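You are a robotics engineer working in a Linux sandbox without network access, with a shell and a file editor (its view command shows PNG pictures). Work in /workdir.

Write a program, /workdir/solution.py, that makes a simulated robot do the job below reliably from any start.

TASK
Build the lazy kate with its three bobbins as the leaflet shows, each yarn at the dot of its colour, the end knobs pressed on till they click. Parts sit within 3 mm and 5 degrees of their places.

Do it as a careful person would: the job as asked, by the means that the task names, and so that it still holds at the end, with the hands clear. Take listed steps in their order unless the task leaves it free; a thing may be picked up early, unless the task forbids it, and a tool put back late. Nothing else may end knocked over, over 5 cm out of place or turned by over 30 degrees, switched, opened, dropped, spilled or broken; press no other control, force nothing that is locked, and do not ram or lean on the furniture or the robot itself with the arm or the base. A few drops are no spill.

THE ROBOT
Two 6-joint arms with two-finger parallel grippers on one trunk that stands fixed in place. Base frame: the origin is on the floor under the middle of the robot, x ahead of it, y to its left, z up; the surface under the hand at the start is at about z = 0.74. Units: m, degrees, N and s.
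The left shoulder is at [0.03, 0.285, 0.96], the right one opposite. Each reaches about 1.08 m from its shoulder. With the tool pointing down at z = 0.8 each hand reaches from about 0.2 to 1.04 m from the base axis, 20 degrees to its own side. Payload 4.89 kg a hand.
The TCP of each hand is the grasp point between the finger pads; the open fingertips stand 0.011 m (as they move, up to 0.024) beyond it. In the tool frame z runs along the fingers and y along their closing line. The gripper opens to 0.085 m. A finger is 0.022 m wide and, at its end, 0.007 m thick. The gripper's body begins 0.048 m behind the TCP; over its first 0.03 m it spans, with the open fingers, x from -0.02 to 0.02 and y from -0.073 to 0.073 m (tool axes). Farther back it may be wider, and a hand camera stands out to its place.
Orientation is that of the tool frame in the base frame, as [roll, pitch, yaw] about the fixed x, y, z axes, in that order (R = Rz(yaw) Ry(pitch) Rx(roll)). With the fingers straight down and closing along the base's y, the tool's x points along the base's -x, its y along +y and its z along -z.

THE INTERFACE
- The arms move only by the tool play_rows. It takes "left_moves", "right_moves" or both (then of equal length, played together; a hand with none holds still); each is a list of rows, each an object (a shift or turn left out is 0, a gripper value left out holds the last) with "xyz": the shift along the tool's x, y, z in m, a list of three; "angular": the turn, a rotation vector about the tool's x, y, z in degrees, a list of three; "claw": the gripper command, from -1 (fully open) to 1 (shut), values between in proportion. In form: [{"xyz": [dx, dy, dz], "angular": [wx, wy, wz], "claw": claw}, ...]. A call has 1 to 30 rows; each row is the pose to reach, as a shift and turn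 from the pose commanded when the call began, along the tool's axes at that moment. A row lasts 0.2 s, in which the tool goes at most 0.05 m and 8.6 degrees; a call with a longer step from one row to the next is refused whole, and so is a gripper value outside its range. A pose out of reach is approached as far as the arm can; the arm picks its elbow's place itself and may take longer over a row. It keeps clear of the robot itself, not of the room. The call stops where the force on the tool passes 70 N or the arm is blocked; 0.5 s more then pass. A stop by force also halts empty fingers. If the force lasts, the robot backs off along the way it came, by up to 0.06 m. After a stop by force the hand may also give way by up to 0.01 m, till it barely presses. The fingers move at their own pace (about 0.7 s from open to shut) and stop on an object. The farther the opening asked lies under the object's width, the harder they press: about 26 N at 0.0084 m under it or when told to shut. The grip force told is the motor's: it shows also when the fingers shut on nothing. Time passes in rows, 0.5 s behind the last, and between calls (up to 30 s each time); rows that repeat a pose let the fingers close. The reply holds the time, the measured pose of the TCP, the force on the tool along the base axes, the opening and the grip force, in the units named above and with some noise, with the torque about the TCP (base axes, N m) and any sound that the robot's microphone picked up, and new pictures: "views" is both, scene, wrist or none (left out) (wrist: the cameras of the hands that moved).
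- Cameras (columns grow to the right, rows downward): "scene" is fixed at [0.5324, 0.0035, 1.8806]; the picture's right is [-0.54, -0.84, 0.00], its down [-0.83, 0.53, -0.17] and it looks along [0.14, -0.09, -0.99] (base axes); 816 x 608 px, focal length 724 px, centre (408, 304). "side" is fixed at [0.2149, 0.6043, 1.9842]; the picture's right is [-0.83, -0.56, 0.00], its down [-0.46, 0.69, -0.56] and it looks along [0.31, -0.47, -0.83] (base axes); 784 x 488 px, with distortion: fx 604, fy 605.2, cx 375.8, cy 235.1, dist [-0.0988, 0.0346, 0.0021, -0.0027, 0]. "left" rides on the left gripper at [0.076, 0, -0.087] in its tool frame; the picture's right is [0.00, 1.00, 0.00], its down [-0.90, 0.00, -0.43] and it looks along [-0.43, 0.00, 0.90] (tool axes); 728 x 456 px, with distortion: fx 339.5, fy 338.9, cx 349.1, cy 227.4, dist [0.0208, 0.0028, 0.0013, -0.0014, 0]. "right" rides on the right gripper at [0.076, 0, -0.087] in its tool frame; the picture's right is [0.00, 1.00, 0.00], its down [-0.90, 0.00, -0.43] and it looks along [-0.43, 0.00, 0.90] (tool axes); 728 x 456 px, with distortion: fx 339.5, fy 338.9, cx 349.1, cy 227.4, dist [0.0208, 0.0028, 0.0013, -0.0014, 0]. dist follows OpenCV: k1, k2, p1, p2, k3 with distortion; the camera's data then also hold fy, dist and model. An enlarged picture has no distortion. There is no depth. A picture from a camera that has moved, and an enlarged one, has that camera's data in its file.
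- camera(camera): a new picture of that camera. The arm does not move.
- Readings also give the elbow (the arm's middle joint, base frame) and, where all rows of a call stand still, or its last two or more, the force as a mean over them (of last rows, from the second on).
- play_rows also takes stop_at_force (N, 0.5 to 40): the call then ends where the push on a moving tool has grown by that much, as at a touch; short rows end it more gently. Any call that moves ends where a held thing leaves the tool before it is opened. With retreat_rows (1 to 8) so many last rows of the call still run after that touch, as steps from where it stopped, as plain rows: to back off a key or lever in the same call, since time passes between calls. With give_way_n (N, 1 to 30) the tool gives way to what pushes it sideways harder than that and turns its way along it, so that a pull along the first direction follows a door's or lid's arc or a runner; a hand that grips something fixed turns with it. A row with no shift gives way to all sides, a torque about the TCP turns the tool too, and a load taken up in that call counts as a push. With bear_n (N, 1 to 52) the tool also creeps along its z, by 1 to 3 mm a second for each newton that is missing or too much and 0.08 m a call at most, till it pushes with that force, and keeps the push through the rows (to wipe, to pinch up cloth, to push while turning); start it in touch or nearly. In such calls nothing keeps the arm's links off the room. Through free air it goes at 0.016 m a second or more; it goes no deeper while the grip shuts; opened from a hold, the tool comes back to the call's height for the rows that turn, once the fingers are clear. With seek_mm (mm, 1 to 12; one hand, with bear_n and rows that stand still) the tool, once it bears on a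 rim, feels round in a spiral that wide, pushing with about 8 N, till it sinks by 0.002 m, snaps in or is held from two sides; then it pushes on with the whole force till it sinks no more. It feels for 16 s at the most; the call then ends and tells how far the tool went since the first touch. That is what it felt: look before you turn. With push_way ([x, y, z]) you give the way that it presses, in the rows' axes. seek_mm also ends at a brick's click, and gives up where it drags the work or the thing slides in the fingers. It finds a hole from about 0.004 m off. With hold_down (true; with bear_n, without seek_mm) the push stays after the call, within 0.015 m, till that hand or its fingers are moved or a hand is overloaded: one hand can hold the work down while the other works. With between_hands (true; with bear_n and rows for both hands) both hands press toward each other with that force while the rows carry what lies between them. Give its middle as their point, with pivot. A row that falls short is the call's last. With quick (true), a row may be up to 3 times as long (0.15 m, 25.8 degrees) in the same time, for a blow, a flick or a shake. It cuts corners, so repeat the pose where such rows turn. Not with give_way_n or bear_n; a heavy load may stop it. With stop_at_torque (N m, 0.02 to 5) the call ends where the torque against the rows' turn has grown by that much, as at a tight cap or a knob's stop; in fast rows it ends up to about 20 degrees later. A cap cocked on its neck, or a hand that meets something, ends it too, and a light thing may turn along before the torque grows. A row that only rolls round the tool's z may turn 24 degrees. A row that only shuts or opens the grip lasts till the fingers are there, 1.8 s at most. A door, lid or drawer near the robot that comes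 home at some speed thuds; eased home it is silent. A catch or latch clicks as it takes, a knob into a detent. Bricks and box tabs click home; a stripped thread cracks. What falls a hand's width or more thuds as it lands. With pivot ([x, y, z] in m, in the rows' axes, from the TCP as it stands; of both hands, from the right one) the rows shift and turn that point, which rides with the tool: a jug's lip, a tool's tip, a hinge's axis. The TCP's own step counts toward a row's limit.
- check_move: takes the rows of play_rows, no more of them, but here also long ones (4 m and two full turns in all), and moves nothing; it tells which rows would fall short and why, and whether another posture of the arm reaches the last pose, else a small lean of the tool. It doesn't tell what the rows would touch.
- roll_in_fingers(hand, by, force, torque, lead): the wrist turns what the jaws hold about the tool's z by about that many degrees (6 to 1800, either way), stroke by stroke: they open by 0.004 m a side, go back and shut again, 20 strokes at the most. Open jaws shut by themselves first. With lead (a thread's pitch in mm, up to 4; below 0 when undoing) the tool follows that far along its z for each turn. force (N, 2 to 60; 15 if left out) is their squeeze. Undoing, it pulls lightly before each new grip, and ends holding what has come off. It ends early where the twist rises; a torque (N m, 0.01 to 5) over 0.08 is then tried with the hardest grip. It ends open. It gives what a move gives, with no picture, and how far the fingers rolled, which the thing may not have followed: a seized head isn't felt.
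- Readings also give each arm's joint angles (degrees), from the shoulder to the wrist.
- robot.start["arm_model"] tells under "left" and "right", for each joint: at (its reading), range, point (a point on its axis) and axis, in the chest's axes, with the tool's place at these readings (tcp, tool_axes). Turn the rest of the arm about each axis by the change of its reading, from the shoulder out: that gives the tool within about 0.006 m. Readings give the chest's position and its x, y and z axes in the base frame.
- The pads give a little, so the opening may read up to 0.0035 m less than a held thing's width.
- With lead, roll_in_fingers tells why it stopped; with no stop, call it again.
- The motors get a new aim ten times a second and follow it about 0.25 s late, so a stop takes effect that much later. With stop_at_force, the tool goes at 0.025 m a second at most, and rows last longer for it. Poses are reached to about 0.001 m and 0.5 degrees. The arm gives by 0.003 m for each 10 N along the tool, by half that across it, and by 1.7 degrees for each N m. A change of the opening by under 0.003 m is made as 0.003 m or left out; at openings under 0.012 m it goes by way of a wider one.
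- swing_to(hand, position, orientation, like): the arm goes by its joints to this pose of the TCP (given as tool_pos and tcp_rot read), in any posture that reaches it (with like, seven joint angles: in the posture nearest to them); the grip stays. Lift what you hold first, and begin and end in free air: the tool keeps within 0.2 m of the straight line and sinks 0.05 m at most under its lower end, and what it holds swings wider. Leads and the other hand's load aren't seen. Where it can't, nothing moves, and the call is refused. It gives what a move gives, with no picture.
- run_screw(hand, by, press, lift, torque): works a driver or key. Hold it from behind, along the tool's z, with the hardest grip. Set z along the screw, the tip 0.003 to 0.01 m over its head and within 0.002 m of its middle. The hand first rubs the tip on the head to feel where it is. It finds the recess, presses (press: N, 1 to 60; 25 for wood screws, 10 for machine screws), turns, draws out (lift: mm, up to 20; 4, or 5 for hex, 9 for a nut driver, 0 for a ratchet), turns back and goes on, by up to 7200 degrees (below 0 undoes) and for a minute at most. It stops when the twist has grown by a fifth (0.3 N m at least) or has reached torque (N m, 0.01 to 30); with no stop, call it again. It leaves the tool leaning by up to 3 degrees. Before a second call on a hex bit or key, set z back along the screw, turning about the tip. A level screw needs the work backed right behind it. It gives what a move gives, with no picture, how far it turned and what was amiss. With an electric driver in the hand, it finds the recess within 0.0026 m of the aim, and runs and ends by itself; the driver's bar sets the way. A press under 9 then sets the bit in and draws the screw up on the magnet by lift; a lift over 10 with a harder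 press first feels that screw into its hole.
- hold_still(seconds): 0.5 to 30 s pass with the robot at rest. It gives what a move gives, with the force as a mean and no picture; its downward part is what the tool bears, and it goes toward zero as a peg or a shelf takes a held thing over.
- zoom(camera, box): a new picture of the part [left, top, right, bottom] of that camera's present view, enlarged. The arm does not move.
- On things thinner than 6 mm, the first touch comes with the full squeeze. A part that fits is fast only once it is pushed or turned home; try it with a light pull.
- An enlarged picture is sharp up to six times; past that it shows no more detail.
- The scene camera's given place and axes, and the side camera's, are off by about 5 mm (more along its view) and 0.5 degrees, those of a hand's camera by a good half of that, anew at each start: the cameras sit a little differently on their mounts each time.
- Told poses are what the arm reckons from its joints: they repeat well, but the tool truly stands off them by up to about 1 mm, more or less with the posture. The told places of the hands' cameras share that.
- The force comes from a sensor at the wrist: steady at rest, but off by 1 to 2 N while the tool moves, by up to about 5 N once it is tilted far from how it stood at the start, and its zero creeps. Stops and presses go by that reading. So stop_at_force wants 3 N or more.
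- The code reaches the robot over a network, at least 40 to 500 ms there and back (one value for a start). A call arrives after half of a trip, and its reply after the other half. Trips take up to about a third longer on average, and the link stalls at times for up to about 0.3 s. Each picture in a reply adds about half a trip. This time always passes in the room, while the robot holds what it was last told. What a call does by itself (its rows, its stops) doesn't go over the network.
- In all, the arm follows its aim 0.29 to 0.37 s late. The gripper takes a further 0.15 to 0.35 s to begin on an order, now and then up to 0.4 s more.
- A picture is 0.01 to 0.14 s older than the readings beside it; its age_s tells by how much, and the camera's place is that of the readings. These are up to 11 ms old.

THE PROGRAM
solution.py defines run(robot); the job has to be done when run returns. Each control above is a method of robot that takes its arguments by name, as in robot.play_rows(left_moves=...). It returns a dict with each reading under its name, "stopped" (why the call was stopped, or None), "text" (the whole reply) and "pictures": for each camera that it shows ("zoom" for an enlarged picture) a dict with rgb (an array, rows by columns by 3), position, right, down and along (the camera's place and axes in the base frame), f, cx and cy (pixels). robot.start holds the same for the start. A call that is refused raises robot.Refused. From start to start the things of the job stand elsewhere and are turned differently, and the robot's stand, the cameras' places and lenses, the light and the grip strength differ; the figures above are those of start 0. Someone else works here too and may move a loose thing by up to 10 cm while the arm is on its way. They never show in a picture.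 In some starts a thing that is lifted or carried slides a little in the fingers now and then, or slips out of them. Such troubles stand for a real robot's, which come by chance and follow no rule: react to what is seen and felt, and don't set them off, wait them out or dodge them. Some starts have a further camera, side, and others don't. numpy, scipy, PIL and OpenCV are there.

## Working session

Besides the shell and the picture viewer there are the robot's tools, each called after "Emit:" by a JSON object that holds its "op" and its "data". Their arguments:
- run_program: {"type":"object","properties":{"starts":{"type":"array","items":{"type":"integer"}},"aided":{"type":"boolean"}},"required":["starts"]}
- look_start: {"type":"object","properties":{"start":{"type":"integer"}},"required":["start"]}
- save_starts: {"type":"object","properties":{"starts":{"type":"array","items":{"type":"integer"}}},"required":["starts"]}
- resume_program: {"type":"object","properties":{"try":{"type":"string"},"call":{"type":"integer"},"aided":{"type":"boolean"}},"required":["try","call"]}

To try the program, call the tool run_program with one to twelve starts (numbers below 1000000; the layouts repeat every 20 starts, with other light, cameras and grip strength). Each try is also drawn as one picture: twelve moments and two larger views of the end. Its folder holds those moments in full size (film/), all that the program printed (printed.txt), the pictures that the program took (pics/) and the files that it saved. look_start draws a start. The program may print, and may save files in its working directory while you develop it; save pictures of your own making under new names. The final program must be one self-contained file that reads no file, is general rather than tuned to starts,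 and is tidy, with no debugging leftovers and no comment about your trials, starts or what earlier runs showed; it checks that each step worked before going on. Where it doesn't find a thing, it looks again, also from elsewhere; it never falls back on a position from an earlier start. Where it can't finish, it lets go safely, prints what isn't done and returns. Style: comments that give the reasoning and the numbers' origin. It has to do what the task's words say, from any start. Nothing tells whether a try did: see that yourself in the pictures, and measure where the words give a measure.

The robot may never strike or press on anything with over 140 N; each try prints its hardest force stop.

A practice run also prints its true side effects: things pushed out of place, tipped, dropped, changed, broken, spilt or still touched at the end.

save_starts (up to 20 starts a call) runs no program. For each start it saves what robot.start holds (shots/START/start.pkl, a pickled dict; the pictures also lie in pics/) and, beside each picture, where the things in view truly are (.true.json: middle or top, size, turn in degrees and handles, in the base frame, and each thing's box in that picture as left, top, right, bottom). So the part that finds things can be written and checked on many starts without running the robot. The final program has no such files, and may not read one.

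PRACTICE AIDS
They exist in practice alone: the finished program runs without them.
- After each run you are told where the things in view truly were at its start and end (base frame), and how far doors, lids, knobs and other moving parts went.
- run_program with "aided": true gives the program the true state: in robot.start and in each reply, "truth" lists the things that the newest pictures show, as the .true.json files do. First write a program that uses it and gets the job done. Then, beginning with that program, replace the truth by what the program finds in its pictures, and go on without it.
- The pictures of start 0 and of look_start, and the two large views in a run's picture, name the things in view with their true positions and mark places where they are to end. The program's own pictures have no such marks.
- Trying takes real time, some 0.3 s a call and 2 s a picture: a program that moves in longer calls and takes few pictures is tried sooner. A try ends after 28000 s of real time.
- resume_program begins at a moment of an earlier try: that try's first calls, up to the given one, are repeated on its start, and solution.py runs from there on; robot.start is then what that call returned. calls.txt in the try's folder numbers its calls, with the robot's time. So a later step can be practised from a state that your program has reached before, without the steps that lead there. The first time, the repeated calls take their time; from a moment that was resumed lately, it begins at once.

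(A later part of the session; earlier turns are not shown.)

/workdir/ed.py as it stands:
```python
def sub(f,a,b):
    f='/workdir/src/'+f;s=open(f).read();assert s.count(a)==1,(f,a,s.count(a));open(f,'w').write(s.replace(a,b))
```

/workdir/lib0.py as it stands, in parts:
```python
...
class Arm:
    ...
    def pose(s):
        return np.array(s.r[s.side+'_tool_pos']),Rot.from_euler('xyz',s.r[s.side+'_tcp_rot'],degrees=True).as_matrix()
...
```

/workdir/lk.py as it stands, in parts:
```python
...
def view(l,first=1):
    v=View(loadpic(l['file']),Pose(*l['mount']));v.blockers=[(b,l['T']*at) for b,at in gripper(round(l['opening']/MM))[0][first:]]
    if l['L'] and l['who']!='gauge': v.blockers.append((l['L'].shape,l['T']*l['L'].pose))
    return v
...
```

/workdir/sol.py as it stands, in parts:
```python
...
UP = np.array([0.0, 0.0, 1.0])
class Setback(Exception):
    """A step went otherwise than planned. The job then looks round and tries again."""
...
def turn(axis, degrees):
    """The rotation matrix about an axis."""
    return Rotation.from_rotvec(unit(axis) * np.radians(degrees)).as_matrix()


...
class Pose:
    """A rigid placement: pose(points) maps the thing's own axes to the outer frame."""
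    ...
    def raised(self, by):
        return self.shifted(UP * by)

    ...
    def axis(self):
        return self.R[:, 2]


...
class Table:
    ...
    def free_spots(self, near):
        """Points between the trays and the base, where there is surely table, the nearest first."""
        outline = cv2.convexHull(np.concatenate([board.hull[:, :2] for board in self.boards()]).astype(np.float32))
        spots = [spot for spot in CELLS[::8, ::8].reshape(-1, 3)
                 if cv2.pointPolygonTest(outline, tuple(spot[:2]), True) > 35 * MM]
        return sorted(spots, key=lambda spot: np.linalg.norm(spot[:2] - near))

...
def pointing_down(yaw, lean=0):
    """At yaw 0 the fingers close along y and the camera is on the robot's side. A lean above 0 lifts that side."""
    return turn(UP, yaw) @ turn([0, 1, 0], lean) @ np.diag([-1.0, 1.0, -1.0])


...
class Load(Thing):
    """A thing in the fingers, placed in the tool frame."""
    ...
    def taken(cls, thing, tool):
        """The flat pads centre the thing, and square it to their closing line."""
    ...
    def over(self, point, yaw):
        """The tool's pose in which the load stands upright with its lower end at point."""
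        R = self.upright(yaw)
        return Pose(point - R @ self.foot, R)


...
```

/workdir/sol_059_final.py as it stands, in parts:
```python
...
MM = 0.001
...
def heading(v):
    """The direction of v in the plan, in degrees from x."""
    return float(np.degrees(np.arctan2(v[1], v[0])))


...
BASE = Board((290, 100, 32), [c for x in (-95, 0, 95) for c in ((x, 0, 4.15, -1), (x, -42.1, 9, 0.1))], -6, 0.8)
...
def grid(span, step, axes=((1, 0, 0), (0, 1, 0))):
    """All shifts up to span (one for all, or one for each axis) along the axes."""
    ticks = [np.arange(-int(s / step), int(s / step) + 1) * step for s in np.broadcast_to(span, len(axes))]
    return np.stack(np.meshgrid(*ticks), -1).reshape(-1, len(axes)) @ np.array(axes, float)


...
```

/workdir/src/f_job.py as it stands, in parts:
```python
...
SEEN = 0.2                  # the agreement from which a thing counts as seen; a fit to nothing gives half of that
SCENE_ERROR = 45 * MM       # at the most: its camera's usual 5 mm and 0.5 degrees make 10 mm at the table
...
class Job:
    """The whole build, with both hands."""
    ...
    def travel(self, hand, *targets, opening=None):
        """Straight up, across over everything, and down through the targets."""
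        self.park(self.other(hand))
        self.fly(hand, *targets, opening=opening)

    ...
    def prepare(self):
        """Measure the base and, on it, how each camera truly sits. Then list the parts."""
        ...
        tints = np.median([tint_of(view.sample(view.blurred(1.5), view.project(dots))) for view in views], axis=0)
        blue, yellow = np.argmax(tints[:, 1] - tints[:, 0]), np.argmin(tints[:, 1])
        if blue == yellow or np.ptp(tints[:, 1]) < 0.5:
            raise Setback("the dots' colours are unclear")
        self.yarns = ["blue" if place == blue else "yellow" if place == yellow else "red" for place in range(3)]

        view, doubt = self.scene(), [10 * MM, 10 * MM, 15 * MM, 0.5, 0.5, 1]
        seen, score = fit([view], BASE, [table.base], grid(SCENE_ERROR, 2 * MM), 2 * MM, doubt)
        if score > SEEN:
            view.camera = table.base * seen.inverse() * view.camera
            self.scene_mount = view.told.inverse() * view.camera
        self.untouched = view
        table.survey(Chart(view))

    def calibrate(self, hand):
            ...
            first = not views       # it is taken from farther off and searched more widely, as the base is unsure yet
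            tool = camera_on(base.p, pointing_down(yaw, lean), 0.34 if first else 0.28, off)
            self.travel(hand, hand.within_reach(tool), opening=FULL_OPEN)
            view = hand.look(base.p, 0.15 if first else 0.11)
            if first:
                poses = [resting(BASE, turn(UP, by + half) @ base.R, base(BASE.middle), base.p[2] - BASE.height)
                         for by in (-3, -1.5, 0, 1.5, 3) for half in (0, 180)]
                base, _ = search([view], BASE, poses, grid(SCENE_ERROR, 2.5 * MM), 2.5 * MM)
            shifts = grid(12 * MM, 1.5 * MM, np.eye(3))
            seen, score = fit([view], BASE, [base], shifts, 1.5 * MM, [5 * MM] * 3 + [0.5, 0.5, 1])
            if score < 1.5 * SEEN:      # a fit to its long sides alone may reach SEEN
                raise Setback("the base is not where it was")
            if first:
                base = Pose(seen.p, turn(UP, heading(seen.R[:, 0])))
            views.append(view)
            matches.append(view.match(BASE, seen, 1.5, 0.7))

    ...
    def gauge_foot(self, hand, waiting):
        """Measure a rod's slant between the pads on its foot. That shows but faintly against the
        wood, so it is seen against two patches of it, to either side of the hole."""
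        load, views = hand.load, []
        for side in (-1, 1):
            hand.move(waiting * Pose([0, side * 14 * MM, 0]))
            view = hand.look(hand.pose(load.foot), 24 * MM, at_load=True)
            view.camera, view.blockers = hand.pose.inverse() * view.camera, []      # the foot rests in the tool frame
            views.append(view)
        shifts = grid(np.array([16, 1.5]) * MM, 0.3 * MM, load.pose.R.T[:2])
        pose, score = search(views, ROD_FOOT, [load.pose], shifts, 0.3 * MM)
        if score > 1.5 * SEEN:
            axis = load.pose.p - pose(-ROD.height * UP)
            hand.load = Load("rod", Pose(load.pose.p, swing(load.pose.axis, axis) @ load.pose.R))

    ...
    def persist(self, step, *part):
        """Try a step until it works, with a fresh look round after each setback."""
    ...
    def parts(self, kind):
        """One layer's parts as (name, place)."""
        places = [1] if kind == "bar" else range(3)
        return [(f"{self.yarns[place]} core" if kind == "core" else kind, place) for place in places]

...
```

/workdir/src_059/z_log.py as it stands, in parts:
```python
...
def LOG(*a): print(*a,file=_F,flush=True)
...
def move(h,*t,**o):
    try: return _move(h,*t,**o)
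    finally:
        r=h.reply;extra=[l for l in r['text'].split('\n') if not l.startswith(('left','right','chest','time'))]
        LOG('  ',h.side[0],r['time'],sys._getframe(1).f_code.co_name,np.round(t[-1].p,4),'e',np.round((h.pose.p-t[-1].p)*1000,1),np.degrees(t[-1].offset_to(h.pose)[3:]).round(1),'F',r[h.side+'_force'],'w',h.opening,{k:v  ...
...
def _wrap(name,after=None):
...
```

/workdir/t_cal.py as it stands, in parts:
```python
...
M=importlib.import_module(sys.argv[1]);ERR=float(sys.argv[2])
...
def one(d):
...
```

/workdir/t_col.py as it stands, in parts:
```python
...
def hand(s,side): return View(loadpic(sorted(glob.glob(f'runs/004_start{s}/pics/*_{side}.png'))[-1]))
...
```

```bash
cd /workdir && export OMP_NUM_THREADS=1; python - <<'E'
from ed import sub
sub('f_job.py','''        if score > SEEN:
            view.camera = table.base''','''        if score > 1.5 * SEEN:
            view.camera = table.base''')
E
python build.py src/z_log.py >/dev/null; cp sol_059_final.py solution.py
cat > t_cal2.py <<'E'
import sys;sys.argv=['x','sol','0']
from t_cal import *
import t_cal
def two(d):
    f0=M.fit;D=[]
    def fit(*a):
        r=f0(*a)
        if len(D)<10: D.append((r[0].p-a[2][0].p)*1000)
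        return r
    M.fit=fit;r=one(d);M.fit=f0
    return r and np.array(D)
ds=[d for d in sorted(glob.glob('runs/*')) if int(d[5:8])>=36 and os.path.isdir(d+'/pics')]
with Pool(2) as p: R=np.array([r for r in p.map(two,ds,1) if r is not None])
for k in range(10): print(k,R[:,k].std(0).round(1),abs(R[:,k]).max(0).round(1))
E
python t_cal2.py; cat x15.py | head -40; cat src/z_log.py | head -40
```

```text
0 [1.1 0.8 2.7] [2.4 1.4 6.2]
1 [2.3 2.6 0.5] [7.2 7.1 1.1]
2 [1.  0.3 0.9] [2.6 0.7 2.7]
3 [2.4 2.5 0.5] [6.4 9.  1.4]
4 [1.1 0.3 1. ] [2.6 1.  3. ]
5 [1.1 0.8 3.3] [2.6 1.5 7.7]
6 [2.4 2.2 0.5] [7.7 5.9 1.1]
7 [1.2 0.3 0.9] [2.8 0.9 2.8]
8 [2.2 2.6 0.5] [5.2 7.3 1.2]
9 [1.2 0.3 0.9] [3.3 0.8 2.4]
_wrap('feel_length',lambda s,r,h,*a:f'{(h.load.pose.p*1000).round(1)}')
_grip=Job.grip;_S=[]
def grip(self,hand,thing,grasp):
    if thing.name!='rod' or thing.lies: return _grip(self,hand,thing,grasp)
    if not _S: _S.extend(np.random.default_rng(int(abs(self.table.base.p[0])*1e7)).permutation([0,12,22,26,30,34,40])*MM)
    s=_S.pop();_grip(self,hand,thing,grasp.raised(s));hand.load=Load('rod',hand.load.pose*Pose(s*UP));LOG('SLIDE',round(s*1000),'w',hand.opening)
Job.grip=grip
def _build(self):
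    self.persist(self.prepare)
    for name,place in self.parts('rod'): self.persist(self.add,name,place)
    print('rods',len(self.table.built))
Job.build=_build
Job.undone=lambda s:[]
import sys,time,traceback
np.set_printoptions(precision=4,suppress=True,linewidth=200)
_F=open('log.txt','w')
def LOG(*a): print(*a,file=_F,flush=True)
_move=Hand.move
def move(h,*t,**o):
    try: return _move(h,*t,**o)
    finally:
        r=h.reply;extra=[l for l in r['text'].split('\n') if not l.startswith(('left','right','chest','time'))]
        LOG('  ',h.side[0],r['time'],sys._getframe(1).f_code.co_name,np.round(t[-1].p,4),'e',np.round((h.pose.p-t[-1].p)*1000,1),np.degrees(t[-1].offset_to(h.pose)[3:]).round(1),'F',r[h.side+'_force'],'w',h.opening,{k:v for k,v in o.items() if k!='step'} or '',[e[:160] for e in extra] or '')
Hand.move=move
_fit=fit
def fit(views,shape,poses,shifts,step,doubt):
    t0=time.process_time();poses=list(poses);p,s=_fit(views,shape,poses,shifts,step,doubt);g=poses[len(poses)//2]
    if sys._getframe(1).f_code.co_name!='fitted' or sys._getframe(1).f_locals.get('odds',int(s>0.3))>0.88: LOG('    fit',sys._getframe(1).f_code.co_name,f'{s:.2f}',p.p,'d',((p.p-g.p)*1000).round(1),'lean',np.degrees(p.axis[:2]).round(1),f'n{len(poses)} {time.process_time()-t0:.1f}s')
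    return p,s
def _wrap(name,after=None):
    f=getattr(Job,name)
    def g(self,*a):
        if not after: LOG('==',name,[x for x in a if isinstance(x,(str,int))])
        try: r=f(self,*a)
        except Setback as e: LOG('!!',name,e);raise
        except Exception: LOG('!!',name,traceback.format_exc());raise
        if after: LOG('   ',name,after(self,r,*a))
        return r
    setattr(Job,name,g)
def _things(s,*a): return ' | '.join(f"{t.name} {t.middle.round(3)} {t.score:.2f}{' L' if t.lies else ''}" for t in s.table.things())
for n in('add','press','put_down','hand_over','draw_out'):_wrap(n)
_wrap('prepare',lambda s,r:(s.yarns,s.table.level,_things(s)));_wrap('look_round',lambda s,r,*a:_things(s))
_wrap('calibrate',lambda s,r,h:(h.mount.p*1000,Rotation.from_matrix(h.mount.R).as_rotvec(degrees=True),s.table.base.p,heading(s.table.base.R[:,0])))
_wrap('options',lambda s,r,h,t,p:r and f'{h.side} yaw {heading(-r[0][2].R[:,0]):.0f} lean {angle_between(r[0][2].axis,-UP):.0f} rating {r[0][0]:.1f} gap {r[0][1]*1000:.1f}')
_wrap('gauge',lambda s,r,h:f'{(h.load.pose.p*1000).round(1)} {np.degrees(h.load.pose.axis[:2]).round(1)} yaw {heading(h.load.pose.R[:,0]):.1f}')
_wrap('gauge_rod',lambda s,r,h:f'{(h.load.pose.p*1000).round(1)}')
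_wrap('pick',lambda s,h,n,p:f'{(h.load.pose.p*1000).round(1)} {np.degrees(h.load.pose.axis[:2]).round(1)}')
_wrap('lower',lambda s,r,h,e,d,*a:f'depth {(e.p[2]-h.pose.p[2])*1000:.1f} of {d*1000:.1f} off {((e(h.load.foot)-h.pose(h.load.foot))[:2]*1000).round(1)}')
import pickle
_LOOKS=[]
_look=Hand.look
class _Spy:
    def __init__(s,r):
```

```bash
cd /workdir && python - <<'E'
from ed import sub
sub('f_job.py','shifts = grid(12 * MM, 1.5 * MM, np.eye(3))','shifts = grid(15 * MM, 1.5 * MM, np.eye(3))')
E
cat > x16.py <<'E'
def _build(self):
    self.favoured=30
    self.prepare()
    print('base',self.table.base(BASE.middle).round(4),round(heading(self.table.base.R[:,0]),1),self.yarns,len(self.table.loose))
Job.build=_build
Job.undone=lambda s:[]
E
python build.py src/z_log.py x16.py
```

```text
(no output)
```

Emit:
{"op": "run_program", "data": {"starts": [437,420,421,434,435,438], "aided": true}}

```text
start 437: the program ran to its end; ended at 68 s after 29 calls; force stops 0; side effects: none; picture: runs/060_start437/film.png
truly, at the start (base frame, m): lazy kate base middle [0.756, 0.019, 0.756], turned 162.0 degrees; steel rod middle [0.645, 0.284, 0.822], turned -109.0 degrees; brake washer middle [0.675, 0.328, 0.772], turned -109.0 degrees; grooved whorl middle [0.669, -0.136, 0.759], turned -4.0 degrees; wound core middle [0.847, -0.288, 0.787], turned -33.0 degrees; bobbin flange middle [0.76, -0.178, 0.757], turned -90.0 degrees; steel rod middle [0.697, 0.267, 0.822], turned -109.0 degrees; brake washer middle [0.742, 0.306, 0.772], turned -109.0 degrees; grooved whorl middle [0.673, -0.265, 0.759], turned -90.0 degrees; wound core middle [0.946, -0.34, 0.775], turned -139.0 degrees; bobbin flange middle [0.76, -0.265, 0.757], turned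 -90.0 degrees; steel rod middle [0.749, 0.249, 0.822], turned -109.0 degrees; brake washer middle [0.808, 0.283, 0.772], turned -109.0 degrees; grooved whorl middle [0.661, -0.345, 0.759], turned -117.0 degrees; wound core middle [0.847, -0.178, 0.787], turned -90.0 degrees; bobbin flange middle [0.76, -0.352, 0.757], turned -90.0 degrees
truly, at the end (base frame, m): lazy kate base middle [0.756, 0.019, 0.756], turned 162.0 degrees; steel rod middle [0.645, 0.284, 0.822], turned -109.0 degrees; brake washer middle [0.675, 0.328, 0.772], turned -109.0 degrees; grooved whorl middle [0.669, -0.136, 0.759], turned -4.0 degrees; wound core middle [0.847, -0.288, 0.787], turned -33.0 degrees; bobbin flange middle [0.76, -0.178, 0.757], turned -90.0 degrees; steel rod middle [0.697, 0.267, 0.822], turned -109.0 degrees; brake washer middle [0.742, 0.306, 0.772], turned -109.0 degrees; grooved whorl middle [0.673, -0.265, 0.759], turned -90.0 degrees; wound core middle [0.946, -0.34, 0.775], turned -139.0 degrees; bobbin flange middle [0.76, -0.265, 0.757], turned -90.0 degrees; steel rod middle [0.749, 0.249, 0.822], turned -109.0 degrees; brake washer middle [0.808, 0.283, 0.772], turned -109.0 degrees; grooved whorl middle [0.661, -0.345, 0.759], turned -117.0 degrees; wound core middle [0.847, -0.178, 0.787], turned -90.0 degrees; bobbin flange middle [0.76, -0.352, 0.757], turned -90.0 degrees
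base [0.7557 0.0196 0.7556] 161.4 ['red', 'yellow', 'blue'] 22
The lazy kate is built.

start 420: the program ran to its end; ended at 66 s after 31 calls; force stops 0; side effects: none; picture: runs/060_start420/film.png
truly, at the start (base frame, m): lazy kate base middle [0.648, -0.033, 0.756], turned -127.0 degrees; steel rod middle [0.648, 0.243, 0.822], turned -98.0 degrees; brake washer middle [0.67, 0.291, 0.772], turned -98.0 degrees; grooved whorl middle [0.618, -0.289, 0.759], turned -87.0 degrees; wound core middle [0.796, -0.367, 0.787], turned -87.0 degrees; bobbin flange middle [0.693, -0.262, 0.757], turned -12.0 degrees; steel rod middle [0.703, 0.235, 0.822], turned -98.0 degrees; brake washer middle [0.739, 0.282, 0.772], turned -98.0 degrees; grooved whorl middle [0.622, -0.376, 0.759], turned -87.0 degrees; wound core middle [0.864, -0.439, 0.775], turned 108.0 degrees; bobbin flange middle [0.712, -0.358, 0.757], turned 138.0 degrees; steel rod middle [0.757, 0.228, 0.822], turned -98.0 degrees; brake washer middle [0.809, 0.272, 0.772], turned -98.0 degrees; grooved whorl middle [0.627, -0.463, 0.759], turned -87.0 degrees; wound core middle [0.769, -0.256, 0.787], turned -138.0 degrees; bobbin flange middle [0.702, -0.474, 0.757], turned -77.0 degrees
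truly, at the end (base frame, m): lazy kate base middle [0.648, -0.033, 0.756], turned -127.0 degrees; steel rod middle [0.648, 0.243, 0.822], turned -98.0 degrees; brake washer middle [0.67, 0.291, 0.772], turned -98.0 degrees; grooved whorl middle [0.618, -0.289, 0.759], turned -87.0 degrees; wound core middle [0.796, -0.367, 0.787], turned -87.0 degrees; bobbin flange middle [0.693, -0.262, 0.757], turned -12.0 degrees; steel rod middle [0.703, 0.235, 0.822], turned -98.0 degrees; brake washer middle [0.739, 0.282, 0.772], turned -98.0 degrees; grooved whorl middle [0.622, -0.376, 0.759], turned -87.0 degrees; wound core middle [0.864, -0.439, 0.775], turned 108.0 degrees; bobbin flange middle [0.712, -0.358, 0.757], turned 138.0 degrees; steel rod middle [0.757, 0.228, 0.822], turned -98.0 degrees; brake washer middle [0.809, 0.272, 0.772], turned -98.0 degrees; grooved whorl middle [0.627, -0.463, 0.759], turned -87.0 degrees; wound core middle [0.769, -0.256, 0.787], turned -138.0 degrees; bobbin flange middle [0.702, -0.474, 0.757], turned -77.0 degrees
base [ 0.6481 -0.0333  0.7555] -126.9 ['red', 'yellow', 'blue'] 22
The lazy kate is built.

start 421: the program ran to its end; ended at 62 s after 29 calls; force stops 0; side effects: none; picture: runs/060_start421/film.png
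truly, at the start (base frame, m): lazy kate base middle [0.636, 0.096, 0.756], turned -157.0 degrees; steel rod middle [0.588, 0.288, 0.822], turned -74.0 degrees; brake washer middle [0.589, 0.341, 0.772], turned -74.0 degrees; grooved whorl middle [0.573, -0.178, 0.759], turned -90.0 degrees; wound core middle [0.742, -0.245, 0.787], turned 14.0 degrees; bobbin flange middle [0.656, -0.148, 0.757], turned -81.0 degrees; steel rod middle [0.641, 0.303, 0.822], turned -74.0 degrees; brake washer middle [0.656, 0.36, 0.772], turned -74.0 degrees; grooved whorl middle [0.573, -0.265, 0.759], turned -90.0 degrees; wound core middle [0.847, -0.325, 0.761], turned 94.0 degrees; bobbin flange middle [0.66, -0.265, 0.757], turned -90.0 degrees; steel rod middle [0.694, 0.318, 0.822], turned -74.0 degrees; brake washer middle [0.724, 0.379, 0.772], turned -74.0 degrees; grooved whorl middle [0.551, -0.341, 0.759], turned -18.0 degrees; wound core middle [0.747, -0.178, 0.787], turned -90.0 degrees; bobbin flange middle [0.66, -0.352, 0.757], turned -90.0 degrees
truly, at the end (base frame, m): lazy kate base middle [0.636, 0.096, 0.756], turned -157.0 degrees; steel rod middle [0.588, 0.288, 0.822], turned -74.0 degrees; brake washer middle [0.589, 0.341, 0.772], turned -74.0 degrees; grooved whorl middle [0.573, -0.178, 0.759], turned -90.0 degrees; wound core middle [0.742, -0.245, 0.787], turned 14.0 degrees; bobbin flange middle [0.656, -0.148, 0.757], turned -81.0 degrees; steel rod middle [0.641, 0.303, 0.822], turned -74.0 degrees; brake washer middle [0.656, 0.36, 0.772], turned -74.0 degrees; grooved whorl middle [0.573, -0.265, 0.759], turned -90.0 degrees; wound core middle [0.847, -0.325, 0.761], turned 94.0 degrees; bobbin flange middle [0.66, -0.265, 0.757],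 turned -90.0 degrees; steel rod middle [0.694, 0.318, 0.822], turned -74.0 degrees; brake washer middle [0.724, 0.379, 0.772], turned -74.0 degrees; grooved whorl middle [0.551, -0.341, 0.759], turned -18.0 degrees; wound core middle [0.747, -0.178, 0.787], turned -90.0 degrees; bobbin flange middle [0.66, -0.352, 0.757], turned -90.0 degrees
base [0.6362 0.097  0.7564] -157.1 ['red', 'yellow', 'blue'] 22
The lazy kate is built.

start 434: the program ran to its end; ended at 57 s after 29 calls; force stops 0; side effects: none; picture: runs/060_start434/film.png
truly, at the start (base frame, m): lazy kate base middle [0.714, 0.121, 0.756], turned 169.0 degrees; steel rod middle [0.608, 0.334, 0.822], turned -105.0 degrees; brake washer middle [0.636, 0.379, 0.772], turned -105.0 degrees; grooved whorl middle [0.619, -0.188, 0.759], turned -90.0 degrees; wound core middle [0.792, -0.276, 0.787], turned -90.0 degrees; bobbin flange middle [0.706, -0.189, 0.757], turned -90.0 degrees; steel rod middle [0.661, 0.319, 0.822], turned -105.0 degrees; brake washer middle [0.703, 0.361, 0.772], turned -105.0 degrees; grooved whorl middle [0.618, -0.275, 0.759], turned -90.0 degrees; wound core middle [0.886, -0.391, 0.775], turned 61.0 degrees; bobbin flange middle [0.705, -0.276, 0.757], turned -90.0 degrees; steel rod middle [0.714, 0.305, 0.822], turned -105.0 degrees; brake washer middle [0.771, 0.342, 0.772], turned -105.0 degrees; grooved whorl middle [0.598, -0.356, 0.759], turned 41.0 degrees; wound core middle [0.793, -0.189, 0.787], turned -90.0 degrees; bobbin flange middle [0.705, -0.363, 0.757], turned -90.0 degrees
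truly, at the end (base frame, m): lazy kate base middle [0.714, 0.121, 0.756], turned 169.0 degrees; steel rod middle [0.608, 0.334, 0.822], turned -105.0 degrees; brake washer middle [0.636, 0.379, 0.772], turned -105.0 degrees; grooved whorl middle [0.619, -0.188, 0.759], turned -90.0 degrees; wound core middle [0.792, -0.276, 0.787], turned -90.0 degrees; bobbin flange middle [0.706, -0.189, 0.757], turned -90.0 degrees; steel rod middle [0.661, 0.319, 0.822], turned -105.0 degrees; brake washer middle [0.703, 0.361, 0.772], turned -105.0 degrees; grooved whorl middle [0.618, -0.275, 0.759], turned -90.0 degrees; wound core middle [0.886, -0.391, 0.775], turned 61.0 degrees; bobbin flange middle [0.705, -0.276, 0.757], turned -90.0 degrees; steel rod middle [0.714, 0.305, 0.822], turned -105.0 degrees; brake washer middle [0.771, 0.342, 0.772], turned -105.0 degrees; grooved whorl middle [0.598, -0.356, 0.759], turned 41.0 degrees; wound core middle [0.793, -0.189, 0.787], turned -90.0 degrees; bobbin flange middle [0.705, -0.363, 0.757], turned -90.0 degrees
base [0.7138 0.1203 0.7567] 168.8 ['red', 'yellow', 'blue'] 22
The lazy kate is built.

start 435: the program ran to its end; ended at 75 s after 31 calls; force stops 0; side effects: none; picture: runs/060_start435/film.png
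truly, at the start (base frame, m): lazy kate base middle [0.713, -0.065, 0.756], turned -39.0 degrees; steel rod middle [0.678, 0.148, 0.822], turned -84.0 degrees; brake washer middle [0.688, 0.2, 0.772], turned -84.0 degrees; grooved whorl middle [0.671, -0.291, 0.759], turned -87.0 degrees; wound core middle [0.871, -0.397, 0.787], turned 88.0 degrees; bobbin flange middle [0.772, -0.253, 0.757], turned -179.0 degrees; steel rod middle [0.733, 0.154, 0.822], turned -84.0 degrees; brake washer middle [0.757, 0.208, 0.772], turned -84.0 degrees; grooved whorl middle [0.676, -0.378, 0.759], turned -87.0 degrees; wound core middle [0.923, -0.464, 0.775], turned -149.0 degrees; bobbin flange middle [0.792, -0.372, 0.757], turned -31.0 degrees; steel rod middle [0.788, 0.16, 0.822], turned -84.0 degrees; brake washer middle [0.827, 0.215, 0.772], turned -84.0 degrees; grooved whorl middle [0.68, -0.465, 0.759], turned -87.0 degrees; wound core middle [0.845, -0.282, 0.787], turned -87.0 degrees; bobbin flange middle [0.767, -0.461, 0.757], turned -87.0 degrees
truly, at the end (base frame, m): lazy kate base middle [0.713, -0.065, 0.756], turned -39.0 degrees; steel rod middle [0.678, 0.148, 0.822], turned -84.0 degrees; brake washer middle [0.688, 0.2, 0.772], turned -84.0 degrees; grooved whorl middle [0.671, -0.291, 0.759], turned -87.0 degrees; wound core middle [0.871, -0.397, 0.787], turned 88.0 degrees; bobbin flange middle [0.772, -0.253, 0.757], turned -179.0 degrees; steel rod middle [0.733, 0.154, 0.822], turned -84.0 degrees; brake washer middle [0.757, 0.208, 0.772], turned -84.0 degrees; grooved whorl middle [0.676, -0.378, 0.759], turned -87.0 degrees; wound core middle [0.923, -0.464, 0.775], turned -149.0 degrees; bobbin flange middle [0.792, -0.372, 0.757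], turned -31.0 degrees; steel rod middle [0.788, 0.16, 0.822], turned -84.0 degrees; brake washer middle [0.827, 0.215, 0.772], turned -84.0 degrees; grooved whorl middle [0.68, -0.465, 0.759], turned -87.0 degrees; wound core middle [0.845, -0.282, 0.787], turned -87.0 degrees; bobbin flange middle [0.767, -0.461, 0.757], turned -87.0 degrees
base [ 0.7126 -0.0648  0.7563] -39.5 ['red', 'yellow', 'blue'] 23
The lazy kate is built.

start 438: the program ran to its end; ended at 61 s after 31 calls; force stops 0; side effects: none; picture: runs/060_start438/film.png
truly, at the start (base frame, m): lazy kate base middle [0.654, -0.068, 0.756], turned -174.0 degrees; steel rod middle [0.541, 0.307, 0.822], turned -116.0 degrees; brake washer middle [0.577, 0.346, 0.772], turned -116.0 degrees; grooved whorl middle [0.573, -0.226, 0.759], turned -90.0 degrees; wound core middle [0.747, -0.313, 0.787], turned -90.0 degrees; bobbin flange middle [0.66, -0.226, 0.757], turned -90.0 degrees; steel rod middle [0.59, 0.282, 0.822], turned -116.0 degrees; brake washer middle [0.639, 0.315, 0.772], turned -116.0 degrees; grooved whorl middle [0.573, -0.313, 0.759], turned -90.0 degrees; wound core middle [0.854, -0.377, 0.76], turned -86.0 degrees; bobbin flange middle [0.66, -0.313, 0.757], turned -90.0 degrees; steel rod middle [0.639, 0.258, 0.822], turned -116.0 degrees; brake washer middle [0.702, 0.284, 0.772], turned -116.0 degrees; grooved whorl middle [0.581, -0.423, 0.759], turned -176.0 degrees; wound core middle [0.747, -0.226, 0.787], turned -90.0 degrees; bobbin flange middle [0.661, -0.4, 0.757], turned -90.0 degrees
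truly, at the end (base frame, m): lazy kate base middle [0.654, -0.068, 0.756], turned -174.0 degrees; steel rod middle [0.541, 0.307, 0.822], turned -116.0 degrees; brake washer middle [0.577, 0.346, 0.772], turned -116.0 degrees; grooved whorl middle [0.573, -0.226, 0.759], turned -90.0 degrees; wound core middle [0.747, -0.313, 0.787], turned -90.0 degrees; bobbin flange middle [0.66, -0.226, 0.757], turned -90.0 degrees; steel rod middle [0.59, 0.282, 0.822], turned -116.0 degrees; brake washer middle [0.639, 0.315, 0.772], turned -116.0 degrees; grooved whorl middle [0.573, -0.313, 0.759], turned -90.0 degrees; wound core middle [0.854, -0.377, 0.76], turned -86.0 degrees; bobbin flange middle [0.66, -0.313, 0.757], turned -90.0 degrees; steel rod middle [0.639, 0.258, 0.822], turned -116.0 degrees; brake washer middle [0.702, 0.284, 0.772], turned -116.0 degrees; grooved whorl middle [0.581, -0.423, 0.759], turned -176.0 degrees; wound core middle [0.747, -0.226, 0.787], turned -90.0 degrees; bobbin flange middle [0.661, -0.4, 0.757], turned -90.0 degrees
base [ 0.6533 -0.0683  0.7564] -174.7 ['red', 'yellow', 'blue'] 22
The lazy kate is built.
```

```bash
cd /workdir && python build.py final && cp solution.py sol_061_final.py && for f in x8 x9 x10 x11 x12 x13 x14; do echo "--- $f"; head -c 900 $f.py; done; grep -n "def add" -B2 -A62 src/f_job.py
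```

```text
--- x8
_rng=[None];_left=[3]
_insert=Job.insert
def insert(self,hand,place):
    if _rng[0] is None: _rng[0]=np.random.default_rng(int(abs(self.table.base.p[0])*1e6))
    rng=_rng[0];key=(hand.load.name,place);done=self.__dict__.setdefault('_done',set())
    if key not in done and rng.random()<{'bar':0,'knob':0.1,'rod':0.05,'core':0.45}.get(hand.load.kind,0.3):
        done.add(key)
        _,yaw,waiting=self.stance(hand,hand.load,place);self.park(self.other(hand))
        high=hand.within_reach(hand.aim.raised(max(0,self.safe_level(hand,hand.aim)-hand.aim.p[2])))
        hand.move(hand.aim.raised(24*MM),step=12*MM)
        poses=hand.rows_to([high,hand.within_reach(waiting.raised(max(0,high.p[2]-waiting.p[2])))],FAST)[:30]
        k=int(rng.integers(0,max(1,len(poses)-1)))
        rows=[hand.row(p) for p in poses];rows[k]['claw']=float(np.clip(1-2*(hand.load.shape.width+0.01)/FULL_OPEN,-1,1))
--- x9
CASES={100.6:('033_start241',2),341.2:('033_start242',2),331.0:('033_start244',1),205.5:('033_start249',2),426.6:('033_start252',2),625.1:('033_start256',1)}
import re,glob,json
def _resume_build(self):
    now=self.robot.start['time'];RUN,MORE=next(v for k,v in CASES.items() if abs(k-now)<3)
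    adds=[];t=0
    for l in open(f'/workdir/runs/{RUN}/log.txt'):
        m=re.match(r'   [lr] ([\d.]+) ',l)
        if m and float(m.group(1))>now+0.2: break
        if l.startswith('== add'):
            a=tuple(eval(l[7:]))
            if a not in adds: adds.append(a)
    self.persist(self.prepare)
    f=sorted(glob.glob(f'/workdir/runs/{RUN}/pics/*_scene.png'))[2];d=json.load(open(f[:-3]+'json'));d['rgb']=cv2.imread(f)[:,:,::-1]
    self.untouched=View(d,self.scene_mount)
    for name,place in adds[:-1]:
        self.table.built[name,place]=Pose(PLACES[place]+TOPS[name.split()[-1]]*UP)
    self--- x10
class _Dropped(Exception): pass
def _resume_build(self):
    global SEEN
    SEEN=0.15;self.persist(self.prepare);SEEN=0.2
    for k in list(TOPS)[:5]:
        for name,place in self.parts(k): self.table.built[name,place]=Pose(PLACES[place]+TOPS[k]*UP)
    rng=np.random.default_rng(SEED);home=[]
    tray=[t for t in self.table.trays if t.shape is THICK_TRAY][0]
    out=tray.pose.R[:,1]*np.sign(tray.pose.R[:,1]@(tray.middle-self.table.base.p))
    real=Job.insert
    def insert(self,hand,place):
        _,yaw,waiting=self.stance(hand,hand.load,place)
        self.travel(hand,hand.within_reach(waiting.raised(0.05)));self.gauge(hand)
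        if hand is not self.left:
            self.put_down(hand,place);raise _Dropped()
        off,h,roll,pitch,yw=rng.uniform(-8,22),rng.uniform(30,110),rng.uniform(-40,40),rng.uniform(-8,8),rng.uniform(-7,7)
        R=hand.load.upright(half_turn(heading(tra--- x11
class _Dropped(Exception): pass
def _resume_build(self):
    global SEEN
    SEEN=0.15;self.persist(self.prepare);SEEN=0.2
    for k in list(TOPS)[:5]:
        for name,place in self.parts(k): self.table.built[name,place]=Pose(PLACES[place]+TOPS[k]*UP)
    rng=np.random.default_rng(SEED);home=[]
    tray=[t for t in self.table.trays if t.shape is THICK_TRAY][0]
    out=tray.pose.R[:,1]*np.sign(tray.pose.R[:,1]@(tray.middle-self.table.base.p))
    real=Job.insert
    def insert(self,hand,place):
        _,yaw,waiting=self.stance(hand,hand.load,place)
        self.travel(hand,hand.within_reach(waiting.raised(0.05)));self.gauge(hand)
        if hand is not self.left:
            self.put_down(hand,place);raise _Dropped()
        off,h,roll,pitch,yw=rng.uniform(-10,0),rng.uniform(45,70),rng.uniform(-25,25),rng.uniform(-3,3),rng.uniform(-4,4)
        R=hand.load.upright(half_turn(heading(tray--- x12
import json,numpy as np
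def run(robot):
    for cam in ('scene','side'):
        p=robot.camera(camera=cam)['pictures'][cam]
        for P in ([0.643,-0.001,0.9],[0.717,-0.061,0.9],[0.79,-0.121,0.9]):
            d=np.array(P)-p['position'];z=d@p['along'];u=p['cx']+p['f']*(d@p['right'])/z;v=p['cy']+p['f']*(d@p['down'])/z
            r=robot.zoom(camera=cam,box=[u-30,v-22,u+30,v+22])
            T=r['truth'];T=T['things'] if isinstance(T,dict) else T
            for t in T:
                if 'knob' in t['name'] or 'rail' in t['name']: print(cam,json.dumps({k:v for k,v in t.items() if k!='box'}))
--- x13
def _resume_build(self):
    hand=self.left;hand.mount=Pose().nudged(np.array([0.002313,-0.003886,-0.001249,-0.004257,-0.001302,-0.001602]))
    self.table.base=Pose([0.66096,-0.07845,0.77197],turn(UP,-39.18));self.table.level=0.74;self.yarns=['a','b','c']
    hand.load=plain_grip('rod')
    place=int(np.argmin([np.linalg.norm((self.table.base(p)-hand.pose.p)[:2]) for p in PLACES]));LOG('place',place)
    def show(tag):
        r=self.robot.camera(camera='scene');T=r.get('truth');T=T['things'] if isinstance(T,dict) else T
        LOG('TRUTH',tag,[(t['centre'],t.get('tilt')) for t in T if 'rod' in t['name']],'tool',hand.pose.p,'hole',self.table.base(PLACES[place]))
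    low=Job.lower
    def lower(s,h,e,d):
        show('before');r=low(s,h,e,d);show('after');h.look();return r
    Job.lower=lower
    self.insert(hand,place)
    self.gauge_rod(hand)
    self.release(hand);show('released')
  --- x14
def _resume_build(self):
    hand=self.left;hand.mount=Pose().nudged(np.array([0.002313,-0.003886,-0.001249,-0.004257,-0.001302,-0.001602]))
    self.table.base=Pose([0.66096,-0.07845,0.77197],turn(UP,-39.18));self.table.level=0.74;self.yarns=['a','b','c']
    hand.load=plain_grip('rod')
    place=int(np.argmin([np.linalg.norm((self.table.base(p)-hand.pose.p)[:2]) for p in PLACES]));LOG('place',place)
    def show(tag):
        r=self.robot.camera(camera='scene');T=r.get('truth');T=T['things'] if isinstance(T,dict) else T
        LOG('TRUTH',tag,[(t['centre'],t.get('tilt')) for t in T if 'rod' in t['name']],'tool',hand.pose.p,'hole',self.table.base(PLACES[place]))
    low=Job.lower
    def lower(s,h,e,d):
        show('before');r=low(s,h,e,d);show('after');h.look();return r
    Job.lower=lower
    real=Job.gauge_rod
    def false(s,h):
        real(s,h);Job.gauge_rod=real;h.load=Load('ro682-        return False
683-
684:    def add(self, name, place):
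685-        """Fetch one part, build it in, and see that it sits."""
686-        # A part that was let go or lost over its place may have ended there after all.
687-        if self.aimed_at == (name, place) and not self.holder():
688-            if self.confirm(self.nearest(self.table.base.p), name, place, (0, 60)):
689-                return
690-        hand = self.holder() or self.pick(name, place)
691-        for _ in range(2):      # a part that lay on its side is set right, after being moved if need be
692-            if hand.load.tilt > 38 and name == "rod" and np.hypot(*hand.load.pose.p[:2]) > BITES["rod"] + 15 * MM:
693-                hand = self.hand_over(hand, place)
694-            elif hand.load.tilt > 38 or hand.load.shape is TIPPED_BAR:
695-                self.put_down(hand, place)
696-                hand = self.pick(name, place)
697-        self.aimed_at = name, place
698-        self.insert(hand, place)
699-        self.release(hand)
700-        if not self.confirm(hand, name, place, (None, 0, 60, -60)):
701-            raise Setback(f"the {name} is not seen in its place")
702-
703-    def press(self, name, place):
704-        """The pads would slide along a knob before it clicks, so the shut fingertips push on its top."""
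705-        top = self.table.base(PLACES[place] + TOPS[name] * UP)
706-        hand = self.nearest(top)
707-        for lean in (0, -15, -30):      # leaning back, the arm reaches farther
708-            tool = pressing(top, heading(top - hand.shoulder), lean)
709-            if not hand.overreach(tool.raised(25 * MM)):
710-                break
711-        self.travel(hand, tool.raised(8 * MM), opening=0)
712-        for force in (34, 40):      # push fits take 30 N at the most
713-            # The arm gives 3 mm for each 10 N, so the rows have to lead well past the knob's top.
714-            hand.move(tool.raised(-35 * MM), step=1.5 * MM, stop_at_force=force)
715-            hand.move(tool.raised(25 * MM))
716-            if self.left.clicks + self.right.clicks > len(self.clicked):
717-                self.clicked.add(place)
718-                return
719-        raise Setback("the knob did not click")
720-
721-    def persist(self, step, *part):
722-        """Try a step until it works, with a fresh look round after each setback."""
723-        for attempt, self.favoured in enumerate(FAVOURED_YAWS):
724-            try:
725-                if attempt and part:
726-                    self.look_round(attempt, part[0])
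727-                return step(*part)
728-            except self.mishaps as setback:
729-                print("Setback:", setback)
730-        raise Setback(f"{len(FAVOURED_YAWS)} attempts failed")
731-
732-    def parts(self, kind):
733-        """One layer's parts as (name, place)."""
734-        places = [1] if kind == "bar" else range(3)
735-        return [(f"{self.yarns[place]} core" if kind == "core" else kind, place) for place in places]
736-
737-    def build(self):
738-        self.persist(self.prepare)
739-        for kind in TOPS:
740-            # A lying part goes last, when the others have left room to stand it up.
741-            toppled = {thing.name for thing in self.table.loose if thing.lies}
742-            for name, place in sorted(self.parts(kind), key=lambda part: part[0] in toppled):
743-                self.persist(self.add, name, place)
744-                if kind == "knob":
745-                    self.persist(self.press, name, place)
746-
```

```bash
cd /workdir && sed -n '/def pick/,/def gauge(/p' src/f_job.py
```

```text
    def pick(self, name, place):
        """Go to the likeliest such part, measure it from high up and again from just above, and grip it."""
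        table, thing = self.table, self.table.visit(name)
        if thing is None:
            raise Setback(f"no {name} is to be seen")
        leftward = (thing.middle - table.base.p)[1]     # all else alike, each hand serves its own side
        hand = min(self.hands, key=lambda hand: self.options(hand, thing, place)[0][0] - 5 * hand.outward * leftward)
        self.park(self.other(hand))

        def approach():
            """The best grasp that is in reach, its gap, and the poses just over it and high over it."""
            reachable = (option for option in self.options(hand, thing, place) if hand.reaches(option[2]))
            _, gap, grasp = next(reachable, (0, 0, Pose(thing.middle, pointing_down(0))))
            tips = gripper(round(opening_for(thing) / MM))[1]
            hover = grasp.raised(thing.hull[:, 2].max() + 12 * MM - grasp(tips)[:, 2].min())
            high = hover.raised(max(0.11, self.safe_level(hand, hover) - hover.p[2]))
            return grasp, gap, hover, hand.within_reach(high)

        def hover_over():
            (grasp, gap, hover, high), opening = approach(), opening_for(thing)
            if gap < 0.8 * MM or clearance(hover, opening, table.things()) < 2 * MM:
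                self.draw_out(thing)
                raise Setback(f"the {name} had to be drawn into the open")
            astray = np.linalg.norm(hand.aim.offset_to(hover) * [1, 1, 0, 0.2, 0.2, 0.2])
            if astray > 1.5 * MM or hand.aim.p[2] > hover.p[2] + 10 * MM or abs(hand.opening - opening) > 4 * MM:
                hand.move(*[high] * int(astray > 20 * MM), hover, opening=opening)
            return grasp

        high = approach()[3]
        if high.R[2, 0] < -0.3:     # with the camera's side so low, it would look past the thing
            high = hand.within_reach(Pose(high.p, pointing_down(heading(-high.R[:, 0]))))
        if clearance(high, opening_for(thing), table.things()) < 2 * MM:
            raise Setback(f"what looked like a {name} is behind the leaflet")
        self.travel(hand, high, opening=opening_for(thing))
        if thing.lies and name == "rod":
            thing = self.locate_lying_rod(hand, thing)
        else:
            views = [hand.look(thing.hull, 20 * MM)]
            if name == "bar":       # a view along it tells little of its height, so one from the side is added
                across = high.R[:, 1] * np.sign(high.R[:, 1] @ (hand.shoulder * [1, 0, 1] - high.p))
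                hand.move(hand.within_reach(high.shifted(70 * MM * across)))
                views.append(hand.look(thing.hull, 20 * MM))
            thing = self.locate(views, thing, 14 * MM)
        if name != "rod":       # from close by a rod mirrors the dark hand, and shows worse
            hover_over()
            close = hand.look(thing.hull, 8 * MM)
            if close.hidden(thing.hull, [(built.shape, built.pose) for built in table.kate()[1:]]).mean() < 0.3:
                thing = self.locate(views + [close], thing, 4 * MM)
        self.grip(hand, thing, hover_over())
        return hand

    def grip(self, hand, thing, grasp):
        """Feel the way down to the grasp, and shut the fingers on the thing."""
        table = self.table
        hand.move(grasp, step=5 * MM, stop_at_force=8)
        if hand.pose.p[2] > grasp.p[2] + 3 * MM:
            raise Setback(f"the fingers met something on their way to the {thing.name}")
        hand.move(hand.aim, opening=0)
        if not hand.grips(thing.shape):
            hand.move(hand.aim, opening=opening_for(thing))
            raise Setback(f"the fingers did not close on the {thing.name}")
        hand.load = Load.taken(thing, hand.pose)
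        table.visited.pop()
        # A part that has fallen close to a bobbin is first moved aside, or it would take the bobbin up with it.
        way_up = thing.hull + np.arange(0, SAFE_HEIGHT, 8 * MM)[:, None, None] * UP
        if any(built.distance(way_up).min() < 4 * MM for built in table.kate()[1:]):
            hand.move(hand.aim.shifted(20 * MM * table.open_way(thing, range(0, 360, 15)) + 3 * MM * UP), step=5 * MM)

    def draw_out(self, thing):
        """Where no grasp has room or is in reach, the shut fingertips bear on the part and slide it into the open."""
        things, axis = self.table.things(), thing.pose.axis
        top = thing.middle + UP / max(np.hypot(*axis[:2]) / thing.shape.half[1], abs(axis[2]) / thing.shape.half[2])
        # Across its axis, a part that lies or stands on its rim would only roll.
        way = 50 * MM * self.table.open_way(thing, heading(axis) + np.arange(0, 360, 15 if abs(axis[2]) > 0.8 else 180))
        touches = []
        for yaw, lean in itertools.product(range(-105, 106, 15), (0, -25, 25, -45, 45)):
            ends = [pressing(point, yaw, lean) for point in (top, top + way)]
            gap = min(clearance(end, 0, things) for end in ends)
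            cost = abs(yaw) / 60 + abs(lean) / 10 + max(0, 12 - gap / MM)
            if gap > 2 * MM:
                touches += [(cost + max(map(hand.overreach, ends)) / (2 * MM), hand, ends[0]) for hand in self.hands]
        for _, hand, tool in sorted(touches, key=lambda touch: touch[0]):
            if hand.reaches(tool):
                self.travel(hand, tool.raised(30 * MM), opening=0)
                hand.move(tool.raised(-8 * MM), step=2.5 * MM, stop_at_force=4)
                # The part may lie propped on a washer, and so be met that much sooner.
                if hand.pose.p[2] - tool.p[2] > thing.hull[:, 2].max() - top[2] + 8 * MM:
                    raise Setback(f"the fingers met something on their way to the {thing.name}")
                hand.move(hand.aim.shifted(way), step=4 * MM, bear_n=5, push_way=(-hand.aim.R[2]).tolist())
                return
        raise Setback(f"the hands cannot get at the {thing.name}")

    def release(self, hand):
        """Open, and rise clear. A finger that the bar leans on is first drawn out from under it."""
        load, hand.load = hand.load, None
        clear = hand.aim.shifted(24 * MM * (-hand.aim.axis if load.shape is TIPPED_BAR else UP))
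        high = hand.within_reach(clear.raised(max(26 * MM, self.safe_level(hand, clear) - clear.p[2])))
        hand.move(hand.aim, clear, high, step=[FAST, 12 * MM, FAST], opening=opening_for(load))

    def put_down(self, hand, place):
        """Stand the load on a free spot; or, if the grip does not allow that, lay it where a better one can be had."""
        load, table = hand.load, self.table
        turns = [load.upright(yaw) if load.tilt < 55 else load.level(yaw) for yaw in (0, 45, -45, 90, -90)]
        if load.shape is TIPPED_BAR:        # 12 mm wide and 26 high, it falls flat from a lean of 25 degrees on
            turns = [R @ turn([1, 0, 0], lean) for R in turns for lean in (35, -35)]
        worst = 2 if load.tilt > 55 and load.kind != "rod" else 8       # only a grasp rated under 6 stands it up
        for spot, R in itertools.product(table.free_spots([0.68, 0.3 * hand.outward]), turns):
            floor = table.floors(spot, 0)[0]
            thing = Thing(load.name, resting(load.shape, R @ load.pose.R, spot, floor))
            tool = thing.pose * load.pose.inverse()
            if load.shape is TIPPED_BAR:
                fallen = spot + 12 * MM * unit(thing.pose.axis * [1, 1, 0])
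                thing = Thing("bar", resting(BAR, turn(UP, heading(thing.pose.R[:, 0])), fallen, floor))
            others = [other for other in table.things() if other.hull[:, 2].max() > floor + 2 * MM]
            gaps = (min(other.distance(thing.hull).min(), thing.distance(other.hull).min()) for other in others)
            if (all(table.floors(point, 8 * MM) == [floor] for point in thing.hull[::1 + len(thing.hull) // 24])
                    and all(gap >= 18 * MM for gap in gaps)
                    and clearance(tool, opening_for(load), others) > 8 * MM
                    and self.options(hand, thing, place)[0][0] < worst
                    and hand.reaches(tool)):
                self.travel(hand, tool.raised(15 * MM))
                hand.move(tool.raised(-8 * MM), step=2.5 * MM, stop_at_force=4)
                self.release(hand)
                table.loose.append(thing)
                return
        raise Setback(f"there is no room to put the {load.name} down")

    def hand_over(self, giver, place):
        """Pass a rod that is held crosswise to the other hand, which takes it by its top. Returns that hand.

        The rod slants at 45 degrees in free air, so that each hand leans by only that much."""
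        taker, grip = self.other(giver), plain_grip("rod")
        slant = turn([1, 0, 0], -45 * taker.outward)        # tips a rod's top toward the taker
        top = np.array([0.6, 0.05 * taker.outward, self.table.level + 0.36])
        taking = Pose(top, slant @ pointing_down(-90 * taker.outward) @ grip.pose.R) * grip.pose.inverse()
        R = min([slant.T @ pointing_down(yaw) for yaw in (-90, 90)],
                key=lambda R: angle_between(R @ giver.load.pose.axis, slant[:, 2]))
        R = swing(R @ giver.load.pose.axis, slant[:, 2]) @ R
        self.travel(giver, Pose(top - R @ giver.load.pose.p, R))
        self.fly(taker, taking * Pose([0, 0, -0.09]), opening=opening_for(grip))
        taker.move(taking * Pose([0, 0, -0.06]))
        taker.move(taking, step=5 * MM, stop_at_force=6)
        if not taker.reply["stopped"]:
            taker.move(taker.aim, opening=0)
        if not taker.grips(ROD):
            taker.move(taker.aim, taking * Pose([0, 0, -0.09]), opening=opening_for(grip))
            self.put_down(giver, place)
            raise Setback("the other hand did not get hold of the rod")
        taker.load, giver.load = Load.taken(giver.carried(), taker.pose), None
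        giver.move(giver.aim, giver.aim * Pose([0, 0, -0.06]), step=15 * MM, opening=opening_for(grip))
        return taker

    # Putting together

    def gauge(self, hand):
```

```bash
cd /workdir && cat > x17.py <<'E'
_wrap('feel_length',lambda s,r,h,*a:f'{(h.load.pose.p*1000).round(1)}')
_wrap('gauge_foot',lambda s,r,h,*a:f'{(h.load.pose.p*1000).round(1)} {np.degrees(h.load.pose.axis[:2]).round(1)}')
_grip=Job.grip;_N=[0];_R=[None]
def grip(self,hand,thing,grasp):
    if thing.name!='rod' or thing.lies: return _grip(self,hand,thing,grasp)
    if _R[0] is None: _R[0]=np.random.default_rng(int(abs(self.table.base.p[0])*1e7))
    rng=_R[0];_N[0]+=1
    if _N[0]==2:        # dropped on the way
        _grip(self,hand,thing,grasp)
        spots=self.table.free_spots((thing.middle+self.table.base.p)[:2]/2);spot=spots[int(rng.integers(0,4))]
        tool=hand.load.over(np.r_[spot[:2],self.table.level+0.07],0)
        self.travel(hand,Pose(tool.p,turn(UP,rng.uniform(0,360)*0)@pointing_down(rng.uniform(-40,40),rng.choice([-1,1])*8)))
        hand.load=None;hand.move(hand.aim,hand.aim,opening=0.04);LOG('DROPPED at',spot)
        raise Setback('(test) dropped')
    a=rng.choice([-1,1])*rng.uniform(3,7);s=rng.uniform(0,14)*MM
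    believed=Load.taken(thing,grasp)
    g=(grasp*Pose(R=turn([0,1,0],a))).raised(s)
    hand.move(g.raised(hand.aim.p[2]-g.p[2]))
    _grip(self,hand,thing,g);LOG('SLANT',round(a,1),'slide',round(s*1000),(hand.load.pose.p*1000).round(1),np.degrees(hand.load.pose.axis[:2]).round(1))
    hand.move(hand.aim.raised(30*MM),step=12*MM)
    hand.load=believed
Job.grip=grip
def _build(self):
    self.persist(self.prepare)
    for name,place in self.parts('rod'): self.persist(self.add,name,place)
    print('rods',len(self.table.built))
Job.build=_build
Job.undone=lambda s:[]
E
python build.py src/z_log.py x17.py; sed -n '/def insert/,/def add/p' src/f_job.py
```

```text
    def insert(self, hand, place):
        """After two misses the aim is varied between the pads, the way in which the camera judges worst."""
        means = {"rod": self.plant, "bar": self.bridge}.get(hand.load.kind, self.thread)
        for probe in (0, 0, 1, -1, 0, 2, -2):
            _, yaw, waiting = self.stance(hand, hand.load, place)
            self.travel(hand, hand.within_reach(waiting))
            if means(hand, place, yaw, probe):
                return
        if hand.load.kind != "rod":
            self.put_down(hand, place)
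        raise Setback("a part did not go in")

    def confirm(self, hand, name, place, yaws):
        """Whether the part is seen at its place and height: from where the hand is (None), or from a side."""
        thing = Thing(name, self.table.base * Pose(PLACES[place] + TOPS[name.split()[-1]] * UP))
        shape = rod_top(TOPS["rod"]) if name == "rod" else thing.shape
        for yaw in yaws:
            if yaw is not None or name == "bar":
                above = thing.pose.p * [1, 1, 0] + (self.table.level + SAFE_HEIGHT + 75 * MM) * UP
                self.travel(hand, hand.within_reach(Pose(above, pointing_down(yaw or 0))), opening=FULL_OPEN)
            view = hand.look(thing.pose(shape.hull), 12 * MM)
            shifts = grid(np.array([1.6, 1.6, 4]) * MM, 0.8 * MM, np.eye(3))
            pose, score = fit([view], shape, [thing.pose], shifts, 0.8 * MM, [MM, MM, 2 * MM, 1, 1, 1])
            # The task allows 3 mm. Heights are judged less well: 4.5 mm is half of the thinnest layer.
            if score > SEEN and np.all(abs(pose.p - thing.pose.p) < np.array([3, 3, 4.5]) * MM):
                self.table.add(thing, place)
                return True
        return False

    def add(self, name, place):
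```

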